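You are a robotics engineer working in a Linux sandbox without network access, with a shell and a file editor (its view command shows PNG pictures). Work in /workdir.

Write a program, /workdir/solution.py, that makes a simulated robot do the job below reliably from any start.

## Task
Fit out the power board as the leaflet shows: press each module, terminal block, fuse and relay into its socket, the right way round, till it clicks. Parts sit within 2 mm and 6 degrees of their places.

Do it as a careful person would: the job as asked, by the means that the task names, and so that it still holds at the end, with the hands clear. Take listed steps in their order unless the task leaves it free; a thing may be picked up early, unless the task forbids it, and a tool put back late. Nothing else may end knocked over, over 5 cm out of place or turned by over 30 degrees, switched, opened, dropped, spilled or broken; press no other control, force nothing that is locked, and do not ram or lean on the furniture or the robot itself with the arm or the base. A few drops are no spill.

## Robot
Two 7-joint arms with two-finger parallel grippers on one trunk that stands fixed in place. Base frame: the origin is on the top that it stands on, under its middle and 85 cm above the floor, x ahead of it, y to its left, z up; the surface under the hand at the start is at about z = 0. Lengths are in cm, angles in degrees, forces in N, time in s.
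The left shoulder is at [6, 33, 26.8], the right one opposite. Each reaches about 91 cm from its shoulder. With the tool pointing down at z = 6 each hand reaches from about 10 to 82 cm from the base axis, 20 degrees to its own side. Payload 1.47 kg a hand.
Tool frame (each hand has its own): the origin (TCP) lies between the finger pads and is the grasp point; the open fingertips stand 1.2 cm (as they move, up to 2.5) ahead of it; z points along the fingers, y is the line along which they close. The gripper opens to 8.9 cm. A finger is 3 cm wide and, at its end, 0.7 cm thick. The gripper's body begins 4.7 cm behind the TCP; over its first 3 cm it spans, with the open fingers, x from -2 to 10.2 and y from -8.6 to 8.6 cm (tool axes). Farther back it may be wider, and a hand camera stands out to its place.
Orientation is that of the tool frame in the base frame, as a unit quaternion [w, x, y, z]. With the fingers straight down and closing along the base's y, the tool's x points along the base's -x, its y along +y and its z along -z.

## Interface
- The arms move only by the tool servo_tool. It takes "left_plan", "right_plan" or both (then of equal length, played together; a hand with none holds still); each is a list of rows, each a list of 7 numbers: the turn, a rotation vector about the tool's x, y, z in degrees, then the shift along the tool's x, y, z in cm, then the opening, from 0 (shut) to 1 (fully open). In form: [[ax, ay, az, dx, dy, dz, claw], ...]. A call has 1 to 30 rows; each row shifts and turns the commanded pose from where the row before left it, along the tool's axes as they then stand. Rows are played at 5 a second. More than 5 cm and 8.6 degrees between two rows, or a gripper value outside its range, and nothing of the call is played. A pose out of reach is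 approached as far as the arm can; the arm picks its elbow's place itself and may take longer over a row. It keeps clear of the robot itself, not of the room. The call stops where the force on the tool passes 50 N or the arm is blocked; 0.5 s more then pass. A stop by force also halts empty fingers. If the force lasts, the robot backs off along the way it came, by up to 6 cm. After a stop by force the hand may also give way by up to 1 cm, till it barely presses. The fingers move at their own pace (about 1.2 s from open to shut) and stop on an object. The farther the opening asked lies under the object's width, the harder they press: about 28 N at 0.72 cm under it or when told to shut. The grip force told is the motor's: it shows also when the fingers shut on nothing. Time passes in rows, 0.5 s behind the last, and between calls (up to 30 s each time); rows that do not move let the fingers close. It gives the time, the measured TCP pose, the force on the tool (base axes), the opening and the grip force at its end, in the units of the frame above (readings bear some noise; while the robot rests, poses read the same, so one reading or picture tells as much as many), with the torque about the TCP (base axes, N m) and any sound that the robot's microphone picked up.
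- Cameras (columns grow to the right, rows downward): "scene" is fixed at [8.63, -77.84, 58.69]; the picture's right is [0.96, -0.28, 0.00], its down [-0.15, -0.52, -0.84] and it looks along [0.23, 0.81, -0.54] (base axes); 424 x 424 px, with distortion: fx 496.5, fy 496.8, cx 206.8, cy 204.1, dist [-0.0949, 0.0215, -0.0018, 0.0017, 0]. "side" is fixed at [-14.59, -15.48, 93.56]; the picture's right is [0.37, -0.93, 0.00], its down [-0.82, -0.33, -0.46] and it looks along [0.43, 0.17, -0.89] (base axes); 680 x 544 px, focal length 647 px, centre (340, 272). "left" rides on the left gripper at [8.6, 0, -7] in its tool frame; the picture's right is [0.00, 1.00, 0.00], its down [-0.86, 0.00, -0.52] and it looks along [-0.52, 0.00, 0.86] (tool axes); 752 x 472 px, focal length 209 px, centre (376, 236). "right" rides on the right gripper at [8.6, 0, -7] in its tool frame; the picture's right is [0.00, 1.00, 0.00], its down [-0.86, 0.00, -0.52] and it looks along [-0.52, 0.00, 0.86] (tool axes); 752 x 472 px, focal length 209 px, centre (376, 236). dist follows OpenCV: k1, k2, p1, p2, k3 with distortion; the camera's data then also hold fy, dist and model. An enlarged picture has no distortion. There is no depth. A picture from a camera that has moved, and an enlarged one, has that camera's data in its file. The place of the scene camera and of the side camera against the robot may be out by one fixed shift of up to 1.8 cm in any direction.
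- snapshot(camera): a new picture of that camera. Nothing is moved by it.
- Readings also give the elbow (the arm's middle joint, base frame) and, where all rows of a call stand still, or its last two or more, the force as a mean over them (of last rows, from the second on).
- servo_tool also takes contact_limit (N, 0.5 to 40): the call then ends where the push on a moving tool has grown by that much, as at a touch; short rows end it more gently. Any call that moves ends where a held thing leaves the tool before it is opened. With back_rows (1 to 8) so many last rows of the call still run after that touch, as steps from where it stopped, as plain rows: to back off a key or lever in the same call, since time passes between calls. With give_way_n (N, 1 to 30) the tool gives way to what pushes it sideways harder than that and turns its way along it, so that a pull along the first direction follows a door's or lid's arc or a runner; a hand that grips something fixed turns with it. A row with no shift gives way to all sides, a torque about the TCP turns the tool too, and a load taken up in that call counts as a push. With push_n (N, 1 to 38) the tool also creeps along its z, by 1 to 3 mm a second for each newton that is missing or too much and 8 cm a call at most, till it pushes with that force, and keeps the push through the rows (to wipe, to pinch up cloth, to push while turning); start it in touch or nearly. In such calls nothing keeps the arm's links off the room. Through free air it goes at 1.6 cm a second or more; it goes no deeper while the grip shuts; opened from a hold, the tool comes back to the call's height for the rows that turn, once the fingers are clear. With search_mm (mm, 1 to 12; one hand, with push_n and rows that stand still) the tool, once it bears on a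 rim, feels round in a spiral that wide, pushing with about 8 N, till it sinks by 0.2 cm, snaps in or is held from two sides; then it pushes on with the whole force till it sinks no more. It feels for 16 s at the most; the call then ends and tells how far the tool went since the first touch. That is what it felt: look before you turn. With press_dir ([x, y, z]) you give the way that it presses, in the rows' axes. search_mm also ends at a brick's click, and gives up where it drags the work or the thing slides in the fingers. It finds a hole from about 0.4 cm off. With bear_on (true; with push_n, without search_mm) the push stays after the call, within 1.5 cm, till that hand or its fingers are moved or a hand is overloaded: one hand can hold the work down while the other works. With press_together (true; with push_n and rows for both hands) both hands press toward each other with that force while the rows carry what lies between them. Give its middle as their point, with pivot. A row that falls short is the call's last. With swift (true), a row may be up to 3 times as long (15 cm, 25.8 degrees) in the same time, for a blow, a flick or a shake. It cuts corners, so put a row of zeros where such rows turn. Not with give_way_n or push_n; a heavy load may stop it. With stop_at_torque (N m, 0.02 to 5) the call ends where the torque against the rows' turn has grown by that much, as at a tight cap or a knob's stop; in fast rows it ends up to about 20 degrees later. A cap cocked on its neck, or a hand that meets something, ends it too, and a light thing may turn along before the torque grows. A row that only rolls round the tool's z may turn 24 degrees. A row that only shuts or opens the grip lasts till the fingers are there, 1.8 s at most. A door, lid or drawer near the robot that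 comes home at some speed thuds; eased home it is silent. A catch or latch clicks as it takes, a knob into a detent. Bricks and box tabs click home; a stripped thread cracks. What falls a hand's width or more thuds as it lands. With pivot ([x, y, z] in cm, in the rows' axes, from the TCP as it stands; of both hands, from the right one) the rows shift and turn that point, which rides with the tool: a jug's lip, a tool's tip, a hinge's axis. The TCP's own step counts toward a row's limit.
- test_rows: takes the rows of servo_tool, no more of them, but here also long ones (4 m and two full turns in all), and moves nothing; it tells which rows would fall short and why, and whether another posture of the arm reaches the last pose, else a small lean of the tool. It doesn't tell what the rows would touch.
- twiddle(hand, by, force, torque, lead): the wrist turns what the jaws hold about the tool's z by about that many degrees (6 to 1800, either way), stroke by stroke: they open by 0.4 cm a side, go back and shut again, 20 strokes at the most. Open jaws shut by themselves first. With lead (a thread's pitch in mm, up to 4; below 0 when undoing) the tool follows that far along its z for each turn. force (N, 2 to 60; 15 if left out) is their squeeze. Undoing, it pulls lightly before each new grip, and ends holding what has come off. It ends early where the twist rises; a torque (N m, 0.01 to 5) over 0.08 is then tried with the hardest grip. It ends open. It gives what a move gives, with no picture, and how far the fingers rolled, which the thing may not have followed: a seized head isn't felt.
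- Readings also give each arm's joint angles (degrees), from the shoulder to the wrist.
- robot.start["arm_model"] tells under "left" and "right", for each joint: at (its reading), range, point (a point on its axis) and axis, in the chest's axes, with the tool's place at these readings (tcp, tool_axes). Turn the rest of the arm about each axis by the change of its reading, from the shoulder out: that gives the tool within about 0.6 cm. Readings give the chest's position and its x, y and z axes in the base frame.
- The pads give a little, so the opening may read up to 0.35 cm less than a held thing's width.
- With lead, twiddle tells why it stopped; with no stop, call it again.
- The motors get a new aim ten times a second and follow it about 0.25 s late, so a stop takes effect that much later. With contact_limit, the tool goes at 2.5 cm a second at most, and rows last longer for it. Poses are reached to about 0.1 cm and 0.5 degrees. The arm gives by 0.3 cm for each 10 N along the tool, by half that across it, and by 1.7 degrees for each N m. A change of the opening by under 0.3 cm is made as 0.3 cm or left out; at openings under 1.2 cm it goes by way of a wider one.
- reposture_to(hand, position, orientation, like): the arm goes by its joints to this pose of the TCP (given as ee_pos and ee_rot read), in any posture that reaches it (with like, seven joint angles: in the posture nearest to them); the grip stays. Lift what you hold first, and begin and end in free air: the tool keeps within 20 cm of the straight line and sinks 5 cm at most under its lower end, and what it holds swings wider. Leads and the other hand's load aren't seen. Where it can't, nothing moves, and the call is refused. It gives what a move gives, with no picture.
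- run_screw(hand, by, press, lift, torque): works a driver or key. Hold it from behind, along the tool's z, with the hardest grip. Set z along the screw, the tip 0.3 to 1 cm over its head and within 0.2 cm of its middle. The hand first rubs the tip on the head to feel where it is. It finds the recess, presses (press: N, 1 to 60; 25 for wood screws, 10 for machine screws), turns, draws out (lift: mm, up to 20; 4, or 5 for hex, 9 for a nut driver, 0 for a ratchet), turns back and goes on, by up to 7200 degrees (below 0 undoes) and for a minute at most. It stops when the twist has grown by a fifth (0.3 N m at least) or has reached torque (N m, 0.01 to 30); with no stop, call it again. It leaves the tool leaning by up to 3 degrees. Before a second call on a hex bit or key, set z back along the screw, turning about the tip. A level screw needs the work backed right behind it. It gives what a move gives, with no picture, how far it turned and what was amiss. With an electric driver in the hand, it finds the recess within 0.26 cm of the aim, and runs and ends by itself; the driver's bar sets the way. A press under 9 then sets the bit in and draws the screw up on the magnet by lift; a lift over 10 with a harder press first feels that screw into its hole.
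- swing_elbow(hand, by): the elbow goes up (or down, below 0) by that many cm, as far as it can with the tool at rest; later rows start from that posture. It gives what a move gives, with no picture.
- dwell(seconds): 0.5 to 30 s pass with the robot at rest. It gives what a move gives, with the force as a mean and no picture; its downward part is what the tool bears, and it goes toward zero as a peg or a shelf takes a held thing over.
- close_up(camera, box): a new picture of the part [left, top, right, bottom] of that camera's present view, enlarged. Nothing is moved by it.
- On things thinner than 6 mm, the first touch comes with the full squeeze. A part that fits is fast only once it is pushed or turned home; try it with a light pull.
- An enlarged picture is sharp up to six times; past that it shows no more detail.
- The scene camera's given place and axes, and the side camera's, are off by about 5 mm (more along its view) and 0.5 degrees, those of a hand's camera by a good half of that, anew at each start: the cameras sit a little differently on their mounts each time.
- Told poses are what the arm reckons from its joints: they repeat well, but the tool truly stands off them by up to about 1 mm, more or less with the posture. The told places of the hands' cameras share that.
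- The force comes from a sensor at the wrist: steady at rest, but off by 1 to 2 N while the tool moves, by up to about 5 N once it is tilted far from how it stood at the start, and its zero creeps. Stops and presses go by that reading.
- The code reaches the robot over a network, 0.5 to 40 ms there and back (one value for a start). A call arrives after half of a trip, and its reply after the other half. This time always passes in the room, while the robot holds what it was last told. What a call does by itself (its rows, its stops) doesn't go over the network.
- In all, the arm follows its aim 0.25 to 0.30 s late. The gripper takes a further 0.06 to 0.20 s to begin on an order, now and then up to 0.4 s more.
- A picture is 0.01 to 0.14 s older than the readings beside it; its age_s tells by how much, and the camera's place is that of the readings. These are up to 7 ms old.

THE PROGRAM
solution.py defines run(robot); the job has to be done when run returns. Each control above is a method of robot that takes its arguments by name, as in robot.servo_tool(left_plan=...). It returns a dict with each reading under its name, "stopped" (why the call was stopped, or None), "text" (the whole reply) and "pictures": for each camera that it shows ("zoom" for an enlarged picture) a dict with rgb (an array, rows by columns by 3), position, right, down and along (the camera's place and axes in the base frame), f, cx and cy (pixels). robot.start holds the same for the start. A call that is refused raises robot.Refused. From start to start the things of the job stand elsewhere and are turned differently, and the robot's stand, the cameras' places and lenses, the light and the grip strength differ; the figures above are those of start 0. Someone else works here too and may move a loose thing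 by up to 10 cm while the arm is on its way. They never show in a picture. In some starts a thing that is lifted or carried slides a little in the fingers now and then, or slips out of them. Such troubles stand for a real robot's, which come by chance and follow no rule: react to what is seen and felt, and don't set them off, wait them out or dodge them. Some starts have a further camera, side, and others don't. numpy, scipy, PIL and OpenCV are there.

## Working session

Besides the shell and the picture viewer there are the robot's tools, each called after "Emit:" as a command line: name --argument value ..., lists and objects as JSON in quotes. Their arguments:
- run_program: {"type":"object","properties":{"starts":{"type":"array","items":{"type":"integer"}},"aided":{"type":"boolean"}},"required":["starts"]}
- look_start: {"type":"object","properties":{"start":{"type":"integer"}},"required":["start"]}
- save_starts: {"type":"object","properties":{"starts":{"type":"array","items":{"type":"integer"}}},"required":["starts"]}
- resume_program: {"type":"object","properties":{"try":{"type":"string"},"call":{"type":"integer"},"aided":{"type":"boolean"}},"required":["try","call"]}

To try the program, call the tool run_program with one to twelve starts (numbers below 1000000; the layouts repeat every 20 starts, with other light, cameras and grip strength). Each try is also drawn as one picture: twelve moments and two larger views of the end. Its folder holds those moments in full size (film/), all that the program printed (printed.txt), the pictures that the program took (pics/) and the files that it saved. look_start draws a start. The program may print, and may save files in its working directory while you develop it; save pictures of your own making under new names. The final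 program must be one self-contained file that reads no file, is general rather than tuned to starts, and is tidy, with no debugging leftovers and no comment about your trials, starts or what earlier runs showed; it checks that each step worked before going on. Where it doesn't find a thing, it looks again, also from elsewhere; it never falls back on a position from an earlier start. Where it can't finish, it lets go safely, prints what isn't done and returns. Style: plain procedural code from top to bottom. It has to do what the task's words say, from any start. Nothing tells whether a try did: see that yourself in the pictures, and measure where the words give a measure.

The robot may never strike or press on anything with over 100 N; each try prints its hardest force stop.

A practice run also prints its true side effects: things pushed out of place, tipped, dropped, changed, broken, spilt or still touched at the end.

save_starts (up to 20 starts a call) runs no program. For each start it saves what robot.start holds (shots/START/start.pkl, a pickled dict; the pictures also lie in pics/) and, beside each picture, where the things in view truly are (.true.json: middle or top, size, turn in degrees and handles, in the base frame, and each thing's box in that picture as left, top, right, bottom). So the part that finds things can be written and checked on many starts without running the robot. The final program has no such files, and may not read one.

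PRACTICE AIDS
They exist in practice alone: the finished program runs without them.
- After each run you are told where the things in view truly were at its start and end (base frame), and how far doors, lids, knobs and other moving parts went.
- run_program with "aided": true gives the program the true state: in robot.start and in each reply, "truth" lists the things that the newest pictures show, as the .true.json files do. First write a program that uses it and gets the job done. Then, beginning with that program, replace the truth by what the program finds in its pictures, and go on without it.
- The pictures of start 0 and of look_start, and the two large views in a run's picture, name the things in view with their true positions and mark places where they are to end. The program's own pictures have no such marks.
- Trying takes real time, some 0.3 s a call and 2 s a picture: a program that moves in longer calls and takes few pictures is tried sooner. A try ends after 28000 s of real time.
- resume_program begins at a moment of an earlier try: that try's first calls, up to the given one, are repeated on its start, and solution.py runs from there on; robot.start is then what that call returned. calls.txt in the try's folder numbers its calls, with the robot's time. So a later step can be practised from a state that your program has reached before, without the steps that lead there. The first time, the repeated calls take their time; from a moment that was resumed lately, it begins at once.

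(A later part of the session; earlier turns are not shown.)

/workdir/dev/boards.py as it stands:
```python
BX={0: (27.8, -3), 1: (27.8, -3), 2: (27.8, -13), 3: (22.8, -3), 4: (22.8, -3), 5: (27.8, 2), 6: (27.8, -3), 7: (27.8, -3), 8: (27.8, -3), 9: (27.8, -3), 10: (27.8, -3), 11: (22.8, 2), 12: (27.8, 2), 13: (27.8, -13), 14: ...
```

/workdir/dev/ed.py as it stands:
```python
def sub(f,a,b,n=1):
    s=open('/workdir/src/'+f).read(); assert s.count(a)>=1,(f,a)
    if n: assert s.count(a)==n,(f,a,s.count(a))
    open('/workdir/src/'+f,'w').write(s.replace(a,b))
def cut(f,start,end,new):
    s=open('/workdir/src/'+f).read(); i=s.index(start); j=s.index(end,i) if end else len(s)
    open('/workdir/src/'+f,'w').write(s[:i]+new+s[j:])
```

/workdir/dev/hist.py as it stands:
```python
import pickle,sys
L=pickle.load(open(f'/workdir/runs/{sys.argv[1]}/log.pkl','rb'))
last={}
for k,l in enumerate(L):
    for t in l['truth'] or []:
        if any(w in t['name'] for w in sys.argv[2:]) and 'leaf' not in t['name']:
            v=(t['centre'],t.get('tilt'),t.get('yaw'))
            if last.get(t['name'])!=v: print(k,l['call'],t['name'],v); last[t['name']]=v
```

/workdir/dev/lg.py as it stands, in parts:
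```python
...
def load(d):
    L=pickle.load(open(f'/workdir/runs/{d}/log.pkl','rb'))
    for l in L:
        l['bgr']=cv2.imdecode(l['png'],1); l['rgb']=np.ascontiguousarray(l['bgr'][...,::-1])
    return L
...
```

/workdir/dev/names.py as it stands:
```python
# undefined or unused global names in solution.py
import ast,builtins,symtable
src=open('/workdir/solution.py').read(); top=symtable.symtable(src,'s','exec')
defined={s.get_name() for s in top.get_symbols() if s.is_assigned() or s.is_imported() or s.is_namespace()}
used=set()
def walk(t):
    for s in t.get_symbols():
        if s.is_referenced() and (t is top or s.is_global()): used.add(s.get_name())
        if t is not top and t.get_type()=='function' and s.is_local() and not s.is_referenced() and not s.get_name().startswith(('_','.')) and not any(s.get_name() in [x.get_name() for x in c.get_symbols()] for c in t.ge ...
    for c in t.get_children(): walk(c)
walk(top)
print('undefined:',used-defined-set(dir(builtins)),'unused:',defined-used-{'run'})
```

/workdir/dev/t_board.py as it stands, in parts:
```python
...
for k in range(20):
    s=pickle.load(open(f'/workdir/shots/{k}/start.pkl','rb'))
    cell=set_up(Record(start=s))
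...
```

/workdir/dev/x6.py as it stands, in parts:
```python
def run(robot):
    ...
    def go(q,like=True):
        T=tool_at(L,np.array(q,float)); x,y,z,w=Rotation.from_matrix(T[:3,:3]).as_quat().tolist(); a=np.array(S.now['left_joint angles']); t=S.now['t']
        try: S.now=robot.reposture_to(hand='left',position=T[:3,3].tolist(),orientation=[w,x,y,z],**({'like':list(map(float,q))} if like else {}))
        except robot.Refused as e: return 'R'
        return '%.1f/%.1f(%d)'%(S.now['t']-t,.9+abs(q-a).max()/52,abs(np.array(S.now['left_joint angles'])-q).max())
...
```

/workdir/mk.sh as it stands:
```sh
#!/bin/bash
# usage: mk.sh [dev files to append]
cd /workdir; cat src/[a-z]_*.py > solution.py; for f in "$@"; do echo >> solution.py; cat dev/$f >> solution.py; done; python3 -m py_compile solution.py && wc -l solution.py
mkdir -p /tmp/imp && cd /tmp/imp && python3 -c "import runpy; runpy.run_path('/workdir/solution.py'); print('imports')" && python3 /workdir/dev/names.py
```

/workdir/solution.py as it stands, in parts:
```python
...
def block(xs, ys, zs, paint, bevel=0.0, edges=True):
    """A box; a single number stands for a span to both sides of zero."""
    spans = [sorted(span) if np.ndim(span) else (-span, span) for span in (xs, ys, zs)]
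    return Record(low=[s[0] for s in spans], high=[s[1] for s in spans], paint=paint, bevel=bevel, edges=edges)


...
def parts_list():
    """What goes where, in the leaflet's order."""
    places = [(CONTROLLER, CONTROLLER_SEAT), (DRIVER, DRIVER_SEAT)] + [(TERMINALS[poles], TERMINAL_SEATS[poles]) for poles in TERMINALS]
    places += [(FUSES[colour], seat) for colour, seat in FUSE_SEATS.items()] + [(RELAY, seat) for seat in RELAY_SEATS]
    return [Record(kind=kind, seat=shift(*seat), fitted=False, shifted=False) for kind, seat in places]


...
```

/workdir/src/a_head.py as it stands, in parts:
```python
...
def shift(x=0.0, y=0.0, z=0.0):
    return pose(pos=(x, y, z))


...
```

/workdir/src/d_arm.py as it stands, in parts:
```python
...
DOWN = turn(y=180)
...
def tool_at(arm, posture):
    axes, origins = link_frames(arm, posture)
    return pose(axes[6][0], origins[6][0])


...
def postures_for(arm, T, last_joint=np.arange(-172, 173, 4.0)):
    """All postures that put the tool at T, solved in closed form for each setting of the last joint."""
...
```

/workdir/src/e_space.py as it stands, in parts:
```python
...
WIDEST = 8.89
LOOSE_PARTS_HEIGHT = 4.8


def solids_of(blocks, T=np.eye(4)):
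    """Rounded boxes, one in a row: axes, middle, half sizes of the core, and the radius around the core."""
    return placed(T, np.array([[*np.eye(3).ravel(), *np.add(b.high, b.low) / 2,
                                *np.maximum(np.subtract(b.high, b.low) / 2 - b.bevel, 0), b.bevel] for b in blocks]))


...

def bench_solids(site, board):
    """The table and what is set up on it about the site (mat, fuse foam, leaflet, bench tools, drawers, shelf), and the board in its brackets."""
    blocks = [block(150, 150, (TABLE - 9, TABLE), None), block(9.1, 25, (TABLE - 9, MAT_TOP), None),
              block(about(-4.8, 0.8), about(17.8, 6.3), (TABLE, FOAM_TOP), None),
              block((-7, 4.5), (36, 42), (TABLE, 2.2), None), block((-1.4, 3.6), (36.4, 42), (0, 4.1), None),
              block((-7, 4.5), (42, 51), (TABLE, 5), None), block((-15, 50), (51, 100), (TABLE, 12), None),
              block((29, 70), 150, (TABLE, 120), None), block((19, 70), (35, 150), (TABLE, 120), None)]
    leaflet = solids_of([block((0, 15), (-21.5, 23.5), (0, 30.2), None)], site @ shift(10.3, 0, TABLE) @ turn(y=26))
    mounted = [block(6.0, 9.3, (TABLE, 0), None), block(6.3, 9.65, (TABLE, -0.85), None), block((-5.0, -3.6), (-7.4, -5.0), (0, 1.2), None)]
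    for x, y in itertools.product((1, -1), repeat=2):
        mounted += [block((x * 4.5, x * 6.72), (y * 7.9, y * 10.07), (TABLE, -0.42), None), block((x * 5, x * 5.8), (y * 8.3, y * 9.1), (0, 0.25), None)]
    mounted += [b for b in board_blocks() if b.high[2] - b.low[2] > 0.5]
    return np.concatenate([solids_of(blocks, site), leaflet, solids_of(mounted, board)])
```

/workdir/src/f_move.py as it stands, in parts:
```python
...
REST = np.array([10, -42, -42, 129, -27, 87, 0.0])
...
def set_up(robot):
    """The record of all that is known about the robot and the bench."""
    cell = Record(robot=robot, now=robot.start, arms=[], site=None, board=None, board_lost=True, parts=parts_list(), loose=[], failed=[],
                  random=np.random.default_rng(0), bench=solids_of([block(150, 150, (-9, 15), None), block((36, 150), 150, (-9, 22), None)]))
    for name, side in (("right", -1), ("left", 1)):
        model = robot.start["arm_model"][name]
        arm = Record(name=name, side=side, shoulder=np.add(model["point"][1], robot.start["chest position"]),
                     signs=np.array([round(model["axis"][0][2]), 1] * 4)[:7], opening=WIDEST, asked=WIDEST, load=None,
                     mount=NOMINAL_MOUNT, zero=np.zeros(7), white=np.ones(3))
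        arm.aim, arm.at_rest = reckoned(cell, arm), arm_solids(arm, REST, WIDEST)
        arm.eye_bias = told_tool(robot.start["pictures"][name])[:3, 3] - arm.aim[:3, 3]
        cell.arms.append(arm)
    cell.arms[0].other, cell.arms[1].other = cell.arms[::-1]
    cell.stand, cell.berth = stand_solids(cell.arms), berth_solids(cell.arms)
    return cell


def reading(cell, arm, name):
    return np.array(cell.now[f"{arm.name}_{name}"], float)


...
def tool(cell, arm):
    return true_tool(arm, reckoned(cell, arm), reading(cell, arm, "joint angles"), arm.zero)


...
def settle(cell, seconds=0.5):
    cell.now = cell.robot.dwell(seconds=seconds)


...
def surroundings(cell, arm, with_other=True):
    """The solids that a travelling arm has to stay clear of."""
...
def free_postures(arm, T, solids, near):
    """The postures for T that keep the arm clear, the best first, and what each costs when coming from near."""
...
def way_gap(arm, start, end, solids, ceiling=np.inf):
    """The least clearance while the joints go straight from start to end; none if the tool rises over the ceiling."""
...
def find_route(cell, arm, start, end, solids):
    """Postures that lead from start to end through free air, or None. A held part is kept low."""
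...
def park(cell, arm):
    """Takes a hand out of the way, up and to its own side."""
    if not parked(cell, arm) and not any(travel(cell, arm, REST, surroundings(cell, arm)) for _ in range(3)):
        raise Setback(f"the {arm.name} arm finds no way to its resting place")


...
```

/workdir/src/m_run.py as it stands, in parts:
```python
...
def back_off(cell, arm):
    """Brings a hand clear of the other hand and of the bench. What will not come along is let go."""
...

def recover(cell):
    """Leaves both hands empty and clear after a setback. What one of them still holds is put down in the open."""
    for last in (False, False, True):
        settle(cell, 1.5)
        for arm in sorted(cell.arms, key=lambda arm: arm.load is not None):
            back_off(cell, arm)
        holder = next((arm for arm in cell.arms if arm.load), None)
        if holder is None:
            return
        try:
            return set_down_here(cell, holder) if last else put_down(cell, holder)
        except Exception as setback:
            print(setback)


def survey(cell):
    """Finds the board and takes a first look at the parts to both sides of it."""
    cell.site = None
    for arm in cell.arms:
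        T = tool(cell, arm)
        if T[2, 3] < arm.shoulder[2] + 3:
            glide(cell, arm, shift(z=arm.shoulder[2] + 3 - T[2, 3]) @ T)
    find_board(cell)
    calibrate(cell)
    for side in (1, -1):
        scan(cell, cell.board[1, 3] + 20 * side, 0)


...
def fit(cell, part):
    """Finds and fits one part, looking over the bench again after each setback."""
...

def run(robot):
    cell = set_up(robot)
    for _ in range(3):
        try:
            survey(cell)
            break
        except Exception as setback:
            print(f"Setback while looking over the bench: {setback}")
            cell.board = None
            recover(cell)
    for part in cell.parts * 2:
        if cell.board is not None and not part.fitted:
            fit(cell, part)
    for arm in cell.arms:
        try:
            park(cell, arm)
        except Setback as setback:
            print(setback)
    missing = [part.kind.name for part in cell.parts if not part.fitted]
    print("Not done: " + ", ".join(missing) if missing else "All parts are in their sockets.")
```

```bash
cd /workdir; head -12 runs/032_start102/dev.txt | cut -c1-260; sed -n '/===== blue/,$p' runs/032_start102/dev.txt | grep -v "swing<\|route\|pose_in" | cut -c1-165 | head -48; python3 dev/hist.py 032_start102 'blue blade' 'power board'
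```

```text
#1 t380.6 survey<run<run l  [27.1  -5.97 29.84] F [0.3 0.  0.3] w 8.88 g 0.1  
   route left 2 0.0s
#2 t382.6 swing<travel<park l  [60.03 -4.78 44.48] q [ 19  12  34  96  93 -27  -5]  
#3 t383.7 swing<travel<park l  [60.13 -3.82 44.39] q [ 17   9  33  99  96 -21 -11] stopped (left hand): the force on the tool passed its limit at 60 N (the readings are from after the stop); the commanded pose is now the measured one 
SETBACK swing<travel<park the left arm was stopped on its way: stopped (left hand): the force on the tool passed its limit at 60 N (the readings are from after the stop); the commanded pose is now the measured one
#5 t387.6 swing<travel<park l  [60.24 20.48 49.94] q [ 14 -16  -4 115  32  32  -4]  
#6 t389.5 swing<travel<park l  [27.41 57.95 30.37] q [  8 -41 -41 130 -26  86  -1]  
#7 t392.8 swing<travel<visit r  [27.96 -6.01 28.06] q [  65  -26  -12  133   -6   73 -124]  
#10 t395.2 swing<travel<visit r  [ 31.82 -12.93  20.31] q [  60  -28  -20  146  -11   61 -133]  
#14 t398.5 swing<travel<visit r  [ 37.42 -12.99  17.86] q [  54   -2  -26  126    8   73 -156]  
   route right 2 0.0s
#17 t403.5 swing<travel<visit r  [ 33.52 -13.44  17.27] q [ 40 -36   8 167 -48  34 -84]  
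===== blue blade fuse t 488.9 call 73
PLAN plan_direct none 0.4s
PLAN plan_handover none 0.3s
PLAN plan_pinch right ax2 w2.16/3.4 f0.50 tip [-0.23  1.07  0.49] z [-1.    0.   -0.05] cost -12.5  1.2s
PLAN plan_drag right ax1 w0.00/0.0 f0.49 tip [0.65 0.78 1.73] z [-0.95  0.19  0.24] cost -13.7 [-1.73  1.    0.  ] 0.5s
#80 t500.0 set_fingers<approach<drag r  [19.55 10.04 10.03] F [-0.1  0.  -0.8] w 0.0 g 22.7  
   track track<drag v [23] sup 0.34 d(tool) [-0. -0.  0.] [0. 0. 0.]
#86 t509.9 drag<bring_out<fit_once r {'contact_limit': 4} [16.94 -0.21  3.97] F [-0.2  0.2 -0.6] w 0.0 g 22.8  
#87 t512.8 drag<bring_out<fit_once r {'contact_limit': 2} [16.87 -0.22  3.23] F [-0.2  0.3  0. ] w 0.0 g 23.2 stopped in row 12 (right hand): the force on the tool c
#88 t513.5 press<drag<bring_out r  [16.87 -0.22  3.21] F [-0.3 -0.7  2.6] w 0.0 g 21.6  
#89 t514.3 press<drag<bring_out r  [16.87 -0.22  3.21] F [-0.4 -0.6  2.6] w 0.0 g 22.0  
#90 t515.0 press<drag<bring_out r  [16.86 -0.22  3.2 ] F [-0.8 -2.   6.4] w 0.0 g 21.9  
#91 t516.0 drag<bring_out<fit_once r  [16.8  -0.14  3.19] F [ 1.1 -2.1  6. ] w 0.0 g 22.2  
#92 t516.9 drag<bring_out<fit_once r  [16.58  0.06  3.21] F [ 2.5 -1.1  5.1] w 0.0 g 22.0  
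#93 t517.8 drag<bring_out<fit_once r  [16.38  0.16  3.19] F [ 2.2 -1.1  5.2] w 0.0 g 22.2  
#94 t518.8 drag<bring_out<fit_once r  [16.12  0.29  3.2 ] F [ 2.1 -1.   5. ] w 0.0 g 21.6  
#95 t519.7 drag<bring_out<fit_once r  [15.8   0.42  3.2 ] F [ 2.3 -1.3  5.4] w 0.0 g 22.5  
#96 t520.7 drag<bring_out<fit_once r  [15.53  0.55  3.22] F [ 1.5 -0.1  2.1] w 0.0 g 21.9  
#97 t521.4 press<drag<bring_out r  [15.53  0.55  3.21] F [ 1.1 -2.1  5.8] w 0.0 g 21.9  
#98 t522.3 drag<bring_out<fit_once r  [15.35  0.72  3.21] F [ 1.9 -1.8  5.7] w 0.0 g 22.0  
#99 t526.4 drag<bring_out<fit_once r {'contact_limit': 10} [17.74  2.07 11.26] F [-0.1  0.1 -0.8] w 0.0 g 23.3  
PLAN plan_direct none 0.5s
PLAN plan_handover none 0.3s
PLAN plan_pinch right ax2 w1.90/3.1 f0.60 tip [-0.21 -0.    0.29] z [-1.   -0.   -0.05] cost -15.5  1.0s
PLAN plan_drag none 0.2s
#106 t536.8 set_fingers<approach<pick_up r  [25.95  3.46  9.84] F [-0.2  0.3 -0.5] w 3.08 g 0.0  
   track track<close_in v [26] sup 0.39 d(tool) [-0.01 -0.03 -0.  ] [0. 0. 0.]
#112 t544.2 close_in<pick_up<bring_out r {'contact_limit': 6} [15.86  1.15  4.03] F [ 0.1  0.3 -0.6] w 3.08 g 0.2  
   track track<close_in v [26, 27] sup 0.45 d(tool) [ 0.   -0.   -0.01] [0. 0. 0.]
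#115 t546.2 close_in<pick_up<bring_out r {'contact_limit': 6} [15.87  1.16  3.64] F [-0.3  0.3 -0.5] w 3.08 g 0.1  
#116 t547.3 slide_over<pinch<pick_up r {'contact_limit': 3} [15.86  1.17  2.87] F [-0.1  0.1 -0.6] w 3.08 g 0.0  
#117 t549.7 slide_over<pinch<pick_up r {'contact_limit': 2} [15.88  1.16  2.48] F [-0.3  0.2 -0.2] w 3.08 g 0.1 stopped in row 9 (right hand): the force on the tool 
#118 t550.8 set_fingers<pinch<pick_up r  [15.87  1.16  2.53] F [-0.4 -0.4  1.2] w 1.88 g 9.0  
#119 t551.8 set_fingers<pinch<pick_up r  [15.87  1.17  2.53] F [-0.3 -0.8  3.1] w 1.88 g 21.1  
#120 t552.9 pick_up<bring_out<fit_once r  [15.87  1.15  3.71] F [-0.2  0.4 -0.6] w 1.88 g 20.7  
#121 t554.1 pick_up<bring_out<fit_once r  [15.84  1.13  9.95] F [-0.2  0.4 -0.9] w 1.88 g 21.0  
#128 t564.4 set_down_here<put_down<bring_out r {'contact_limit': 4} [ 30.79 -28.96   4.24] F [-0.1  0.2 -0.8] w 1.88 g 20.6  
#129 t567.3 set_down_here<put_down<bring_out r {'contact_limit': 2} [ 30.79 -28.93   3.46] F [-0.8  0.4  0. ] w 1.88 g 20.3 stopped in row 12 (right hand): the force
#130 t568.4 set_fingers<release<open_and_leave r  [ 30.79 -28.94   3.46] F [-0.2  0.4 -0.4] w 3.08 g 0.1  
#131 t572.2 open_and_leave<set_down_here<put_down r {'contact_limit': 10} [ 30.82 -28.93  11.47] F [-0.2  0.  -0.5] w 3.08 g 0.0  
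PLAN plan_direct none 0.4s
PLAN plan_handover left ax1 w1.86/3.1 f0.28 tip [ 0.15  0.   -1.04] z [ 1.    0.   -0.05] cost -13.7  2.0s 
     taking ax0 w0.50/1.7 f0.71 tip [0.   0.   0.78] z [ 0.  0. -1.] meet [ 34.57 -19.8   13.58] 5.4
#142 t591.9 set_fingers<approach<pick_up l  [27.54 57.92 30.4 ] F [0.2 0.  0.3] w 3.04 g 0.2  
   track track<close_in v [30] sup 0.41 d(tool) [ 0.    0.02 -0.  ] [0. 0. 0.]
#147 t601.1 close_in<pick_up<fit_once l {'contact_limit': 6} [ 30.83 -27.64   4.85] F [0.2 0.2 0.4] w 3.0 g 0.0  
   track track<close_in v [30, 31] sup 0.43 d(tool) [ 0.   -0.01 -0.01] [0. 0. 0.]
#150 t603.1 close_in<pick_up<fit_once l {'contact_limit': 6} [ 30.84 -27.63   4.45] F [ 0.6  0.4 -0.2] w 3.0 g 0.0  
0 9 blue blade fuse ([17.5, 0.2, 0.2], 87, 154.0)
0 9 power board ([27.9, -13.0, 2.1], 0, -90.0)
24 102 blue blade fuse ([15.9, 1.2, 0.2], 87, 154.0)
28 134 blue blade fuse ([30.9, -28.9, 1.1], 87, -176.0)
32 157 blue blade fuse ([30.8, -28.9, 8.6], 87, -176.0)
33 162 blue blade fuse ([34.6, -20.0, 13.7], 65, -178.0)
36 169 blue blade fuse ([34.6, -20.0, 13.6], 65, -178.0)
37 176 blue blade fuse ([34.6, -19.9, 13.7], 65, -177.0)
38 183 blue blade fuse ([27.0, -9.3, 9.8], 1, -90.0)
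40 187 blue blade fuse ([27.0, -9.3, 5.1], 1, -90.0)
```

```bash
cd /workdir; python3 - <<'EOF'
import pickle,numpy as np
P=[[pickle.load(open(f'shots/{k}/start.pkl','rb'))[s+'_ee_pos'] for s in('left','right')] for k in range(20)]
P=np.array(P); print(P.min(0),P.max(0))
exec(open('/workdir/dev/ed.py').read())
sub('f_move.py','''    cell = Record(robot=robot, now=robot.start, arms=[], site=None, board=None, board_lost=True, parts=parts_list(), loose=[], failed=[],
                  random=np.random.default_rng(0), bench=solids_of([block(150, 150, (-9, 15), None), block((36, 150), 150, (-9, 22), None)]))
''','''    cell = Record(robot=robot, now=robot.start, arms=[], site=None, board=None, board_lost=True, bench=solids_of(UNSEEN_BENCH),
                  parts=parts_list(), loose=[], failed=[], random=np.random.default_rng(0))
''')
sub('e_space.py','''LOOSE_PARTS_HEIGHT = 4.8
''','''LOOSE_PARTS_HEIGHT = 4.8
# Until the board has been found, the arms keep out of all the room that the things on the bench may take up.
UNSEEN_BENCH = [block(150, 150, (-9, 15), None), block((36, 150), 150, (-9, 22), None), block((52, 150), 150, (-9, 120), None),
                block((44, 150), (42, 150), (-9, 120), None)]
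''')
cut('m_run.py','def recover(cell):','def survey(cell):','''def recover(cell):
    """Leaves both hands empty and clear after a setback. What one of them still holds is put down in the open."""
    for lay_down in (put_down, put_down, set_down_here):
        try:
            settle(cell, 1.5)
            for arm in sorted(cell.arms, key=lambda arm: arm.load is not None):
                back_off(cell, arm)
            for arm in cell.arms:
                if arm.load:
                    lay_down(cell, arm)
            return
        except Exception as setback:
            print(f"Setback while clearing the hands: {setback}")


''')
cut('m_run.py','def run(robot):',None,'''def withdraw(cell):
    """Takes both hands away from the bench."""
    for arm in cell.arms * 2:
        try:
            park(cell, arm)
        except Exception as setback:
            print(f"Setback while withdrawing: {setback}")
            recover(cell)


def run(robot):
    """Looks over the bench, fits the parts in order, comes back once more to any that are left, and tells how it went."""
    cell = set_up(robot)
    for _ in range(3):
        try:
            survey(cell)
            break
        except Exception as setback:
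            print(f"Setback while looking over the bench: {setback}")
            cell.board = None
            recover(cell)
    for part in cell.parts * 2:
        if cell.board is not None and not part.fitted:
            fit(cell, part)
    withdraw(cell)
    missing = [part.kind.name for part in cell.parts if not part.fitted]
    print("Not done: " + ", ".join(missing) if missing else "All parts are in their sockets.")
''')
EOF
./mk.sh | grep -v "unused local"; awk 'length>135{print FILENAME":"FNR": "length}' src/*.py | wc -l;  awk 'length>140{print FILENAME":"FNR": "$0}' src/*.py; python3 - <<'EOF'
import ast
t=ast.parse(open('/workdir/solution.py').read())
print([f"{n.name}({n.end_lineno-n.lineno})" for n in t.body if isinstance(n,ast.FunctionDef) and not ast.get_docstring(n)])
# use before definition
pos={}
for n in t.body:
    if isinstance(n,(ast.FunctionDef,ast.ClassDef)): pos[n.name]=n.lineno
    elif isinstance(n,ast.Assign):
        for x in ast.walk(n.targets[0]):
            if isinstance(x,ast.Name): pos[x.id]=n.lineno
for n in t.body:
    if isinstance(n,ast.FunctionDef):
        loc={a.arg for x in ast.walk(n) if isinstance(x,ast.arguments) for a in x.args}|{x.id for x in ast.walk(n) if isinstance(x,ast.Name) and isinstance(x.ctx,ast.Store)}
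        late={x.id for x in ast.walk(n) if isinstance(x,ast.Name) and x.id not in loc and pos.get(x.id,0)>n.lineno}
        sh={x for x in loc if x in pos}
        if late: print('late',n.name,late)
        if sh: print('shadow',n.name,sh)
EOF
```

```text
[[ 34.38   5.56  24.78]
 [ 36.23 -32.    26.29]] [[55.37 47.82 35.3 ]
 [46.28  2.61 34.99]]
2190 solution.py
imports
undefined: set() unused: {'edge_colour', 'fuse_blocks', 'inner', 'terminal_blocks'}
35
src/d_arm.py:67:             found.append(np.stack([arctan(sign * A[:, 1, 2], sign * A[:, 0, 2]), sign * arctan(np.hypot(A[:, 0, 2], A[:, 1, 2]), A[:, 2, 2]),
src/e_space.py:77:     blocks = [block(2.7, 5.2, (-8, -4.4), "white", 1.0), block(3.6, 5.3, (-15, -7), "white", 1.5), block((-5.3, -3), 1.8, (-15, -8.3), "black")]
src/e_space.py:99:     return Record(solids=solids_of(fingers + rest), body=balls_of(rest, 1.6), coarse=balls_of(fingers + rest, 4.4), tips=balls_of(fingers, 0.55),
src/e_space.py:141:     """The table and what is set up on it about the site (mat, fuse foam, leaflet, bench tools, drawers, shelf), and the board in its brackets."""
src/e_space.py:150:         mounted += [block((x * 4.5, x * 6.72), (y * 7.9, y * 10.07), (TABLE, -0.42), None), block((x * 5, x * 5.8), (y * 8.3, y * 9.1), (0, 0.25), None)]
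src/f_move.py:194:             links.append(next((branch for branch in nearest if way_gap(arm, branch[-1], via, solids, ceiling + attempt / 8) > needed), None))
src/f_move.py:238:     """Travels to the handiest of the poses that leave the hand this gap, in a posture no more awkward than worst. Returns whether it got there."""
src/h_search.py:107:     rows = [np.c_[point, along, inner, length], np.c_[eye + sight[met] * reach[met, None], 0 * sight[met], kind.model.paint[box[met]], area]]
src/h_search.py:121:     column, row = (np.clip(np.float32(lens.f) * q[..., k] / q[..., 2] + (MAP_SIZE / 2 + 0.5), 0, MAP_SIZE - 1).astype(np.int32) for k in (0, 1))
src/h_search.py:168:         shake = cell.random.normal(size=(len(best), 16, 6)) * (np.arange(16) > 0)[:, None] * cell.random.uniform(0.3, 1.3, (len(best), 16, 1))
src/h_search.py:255: COVER = build_model([block(9.0, 24.9, (-9, MAT_TOP - 0.15), "bench"), block(about(-4.8, 0.75), about(17.8, 6.25), (-9, FOAM_TOP - 0.05), "bench")], 9)
src/h_search.py:262:                              [(axis, terminal_blocks(poles)[0]) for axis in (0, 1)], 0.6, 1.21) for poles, size in ((4, "large"), (2, "small"))}
src/h_search.py:264:                           [(0, block(0.25, 0.93, (0, 1.235), None)), (1, block(0.22, 0.93, (0, 1.235), None))], 0.78, 1.235) for colour in FUSE_SEATS}
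src/i_find.py:21:     around = np.sort([cv2.warpAffine(cv2.blur(level, (5, 5)), way, level.shape[::-1], borderMode=cv2.BORDER_REPLICATE) for way in ring], axis=0)
src/i_find.py:37:         if place[0] > -4 and gaps(line, np.concatenate([cell.bench, cell.stand])).min() > 0 and not hidden(view, place[None] + [0, 0, 0.5])[0]:
src/i_find.py:78:         room = [np.linalg.norm((middle_of(thing) - middle_of(other))[:2]) - 0.7 * max(thing.kind.radius, other.kind.radius) for other in cell.loose]
src/j_plan.py:167:         blocks.append(block(half + margin, (side * grip.width / 2, side * (grip.opening / 2 + thick + margin)), (tip - 9, tip - back), None))
src/j_plan.py:219:     funnel = np.array([[(r * np.cos(a), r * np.sin(a), max(0.3, r - 4.7), 0) for a in np.arange(24) * np.pi / 12] for r in radii]) + [*place, 0]
src/k_handle.py:172:             lowest = min(carry(lying, load.kind.corners)[:, 2].min(), moved(turn(z=yaw) @ axes, hand_shape(round(arm.opening, 1)).tips)[:, 2].min())
src/l_fit.py:10:     board, support = fit_pose(BOARD, cell.board, [view], (0.1, 0.1, 0.05, 0.05, 0.05, 0.3), (0.25, 0.15, 0.1, 0.06, 0.03), cell.board @ part.seat)
src/l_fit.py:72:     homes = [T for T in homes if gaps(moved(T, hand_shape(0.0).tips), solids).min() > -0.05 and cost_at(cell, arm, T, 0, solids)[0] < np.inf]
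['pose(3)', 'shift(1)', 'turn(1)', 'inverse(1)', 'carry(1)', 'turn_vector(1)', 'unit(1)', 'about(1)', 'board_blocks(15)', 'pin_rows(5)', 'controller_blocks(3)', 'driver_blocks(3)', 'terminal_blocks(8)', 'fuse_blocks(6)', 'relay_blocks(4)', 'rays(2)', 'sample(2)', 'fit_pose(3)', 'about_y(2)', 'about_z(2)', 'arctan(1)', 'tool_at(2)', 'placed(2)', 'as_solids(1)', 'moved(1)', 'finger_blocks(6)', 'palm_blocks(7)', 'hand_shape(3)', 'arm_balls(4)', 'reading(1)', 'tool(1)', 'note_loss(2)', 'move(3)', 'settle(1)', 'fixed_solids(1)', 'travel_balls(1)', 'effort(2)', 'parked(1)', 'fitted_covers(1)', 'rough_scores(10)', 'shown_rows(2)', 'on_board(1)', 'alike(2)', 'distinct(5)', 'middle_of(1)', 'bench_view(3)', 'wanted(1)', 'close_to(1)', 'cost_of_fitting(1)', 'held(1)', 'grasp(5)', 'release(2)', 'open_and_leave(2)']
shadow fit_edges {'moved'}
late solids_of {'placed'}
late set_up {'told_tool', 'parts_list', 'reckoned'}
late surroundings {'load_balls'}
late board_in {'fitted_covers'}
shadow board_in {'match', 'fit'}
shadow board_about {'fit'}
shadow paint_evidence {'wanted'}
late ground {'GROUND'}
late pose_in {'best_of', 'distinct'}
late best_of {'distinct'}
shadow best_of {'fit'}
shadow grips_on {'approach'}
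late grasp {'between_pads'}
shadow standing_in_socket {'fit'}
```

```bash
cd /workdir; python3 - <<'EOF'
exec(open('/workdir/dev/ed.py').read())
sub('e_space.py','''# Until the board has been found, the arms keep out of all the room that the things on the bench may take up.
UNSEEN_BENCH = [block(150, 150, (-9, 15), None), block((36, 150), 150, (-9, 22), None), block((52, 150), 150, (-9, 120), None),
                block((44, 150), (42, 150), (-9, 120), None)]
''','')
sub('e_space.py','''def bench_solids(site, board):''','''def unseen_bench_solids(start):
    """Until the board is found, all that the bench may hold: low things, the leaflet, and a wall a little beyond the hands."""
    wall = max(start["left_ee_pos"][0], start["right_ee_pos"][0], 44) + 8
    return solids_of([block(150, 150, (-9, 15), None), block((36, 150), 150, (-9, 22), None), block((wall, 150), 150, (-9, 120), None)])


def bench_solids(site, board):''')
sub('f_move.py','''    cell = Record(robot=robot, now=robot.start, arms=[], site=None, board=None, board_lost=True, bench=solids_of(UNSEEN_BENCH),
''','''    cell = Record(robot=robot, now=robot.start, arms=[], site=None, board=None, board_lost=True, bench=unseen_bench_solids(robot.start),
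''')
EOF
cat > dev/t_first.py <<'EOF'
from fcases import *
for k in range(20):
    S=pickle.load(open(f'/workdir/shots/{k}/start.pkl','rb')); cell=set_up(Record(start=S)); out=[]
    B=shift(*BX[k],2.08); true=np.concatenate([bench_solids(B,B),cell.stand])
    for arm in cell.arms[::-1]:
        q=reading(cell,arm,'joint angles'); T=tool_at(arm,q)
        if T[2,3]<29.8:
            P=postures_for(arm,shift(z=29.8-T[2,3])@T); q=P[abs(P-q).sum(1).argmin()]
        sol=surroundings(cell,arm)
        if arm.name=='right':
            cell.now={**S,'left_joint angles':REST.tolist()}; sol=surroundings(cell,arm); goal=free_postures(arm,shift(28,-6,28)@DOWN,sol,q)[0][0]
        else: goal=REST
        r=find_route(cell,arm,q,goal,sol)
        out.append((T[:3,3].round(0).tolist(),round(way_gap(arm,q,q,sol),1),r and len(r),r and round(min(way_gap(arm,a,b,true) for a,b in zip([q]+r,r)),1)))
    print(k,BX[k],str(out).replace('np.float64',''))
EOF
cd dev; OMP_NUM_THREADS=1 python3 t_first.py
```

```text
0 (27.8, -3) [([42.0, 20.0, 32.0], (3.4), 2, (0.7)), ([37.0, -13.0, 33.0], (3.4), 1, (3.4))]
1 (27.8, -3) [([34.0, 19.0, 34.0], (3.4), 1, (-0.2)), ([37.0, -13.0, 34.0], (3.4), 1, (3.4))]
2 (27.8, -13) [([39.0, 6.0, 32.0], (3.4), 2, (1.8)), ([39.0, -32.0, 30.0], (3.4), 1, (3.4))]
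3 (22.8, -3) [([35.0, 17.0, 35.0], (3.4), 1, (-6.0)), ([43.0, -16.0, 28.0], (3.4), 1, (2.1))]
4 (22.8, -3) [([38.0, 26.0, 29.0], (3.4), 1, (-5.6)), ([39.0, -6.0, 28.0], (3.4), 1, (3.4))]
5 (27.8, 2) [([40.0, 48.0, 32.0], (3.4), 1, (1.2)), ([46.0, 1.0, 30.0], (2.7), 1, (3.4))]
6 (27.8, -3) [([41.0, 22.0, 31.0], (3.4), 1, (-3.5)), ([44.0, -16.0, 26.0], (3.1), 1, (3.4))]
7 (27.8, -3) [([44.0, 28.0, 25.0], (2.7), 1, (-4.1)), ([36.0, -15.0, 34.0], (3.4), 1, (3.4))]
8 (27.8, -3) [([42.0, 27.0, 28.0], (3.4), 1, (-2.1)), ([38.0, -9.0, 29.0], (3.4), 1, (3.4))]
9 (27.8, -3) [([45.0, 28.0, 25.0], (2.7), 1, (-4.5)), ([39.0, -6.0, 30.0], (3.4), 1, (3.4))]
10 (27.8, -3) [([41.0, 20.0, 28.0], (3.4), 2, (0.7)), ([37.0, -13.0, 35.0], (3.4), 1, (3.4))]
11 (22.8, 2) [([37.0, 38.0, 35.0], (3.4), 1, (-0.2)), ([46.0, 3.0, 29.0], (2.7), 1, (0.3))]
12 (27.8, 2) [([49.0, 35.0, 26.0], (2.7), 3, (-4.2)), ([38.0, -8.0, 34.0], (3.4), 1, (3.4))]
13 (27.8, -13) [([38.0, 10.0, 32.0], (3.4), 2, (2.0)), ([41.0, -22.0, 30.0], (3.4), 1, (3.4))]
14 (27.8, -3) [([55.0, 30.0, 25.0], (2.7), 1, (-10.7)), ([38.0, -10.0, 29.0], (3.4), 1, (3.4))]
15 (27.8, -3) [([40.0, 24.0, 31.0], (3.4), 1, (-2.1)), ([37.0, -13.0, 31.0], (3.4), 1, (3.4))]
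16 (27.8, -3) [([40.0, 23.0, 28.0], (3.4), 1, (-2.8)), ([37.0, -12.0, 32.0], (3.4), 1, (3.4))]
17 (27.8, -13) [([39.0, 6.0, 28.0], (3.4), 2, (1.6)), ([37.0, -28.0, 33.0], (3.4), 1, (3.4))]
18 (22.8, -8) [([45.0, 21.0, 29.0], (2.7), 2, (-6.2)), ([43.0, -17.0, 29.0], (3.4), 1, (2.1))]
19 (22.8, -8) [([42.0, 19.0, 32.0], (3.4), 2, (-4.3)), ([40.0, -23.0, 33.0], (3.4), 1, (3.4))]
```

```bash
cd /workdir && ls && cat mk.sh && wc -l src/*.py
```

```text
__pycache__
bak
dev
dv.sh
mk.sh
pics
runs
shots
solution.py
src
start0
tr.py
#!/bin/bash
# usage: mk.sh [dev files to append]
cd /workdir; cat src/[a-z]_*.py > solution.py; for f in "$@"; do echo >> solution.py; cat dev/$f >> solution.py; done; python3 -m py_compile solution.py && wc -l solution.py
mkdir -p /tmp/imp && cd /tmp/imp && python3 -c "import runpy; runpy.run_path('/workdir/solution.py'); print('imports')" && python3 /workdir/dev/names.py
    53 src/a_head.py
    49 src/b_models.py
    76 src/b_models2.py
   151 src/c_fit.py
    71 src/d_arm.py
   155 src/e_space.py
   288 src/f_move.py
   143 src/g_board.py
   273 src/h_search.py
   157 src/i_find.py
   317 src/j_plan.py
   219 src/k_handle.py
    96 src/l_fit.py
   145 src/m_run.py
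  2193 total
```

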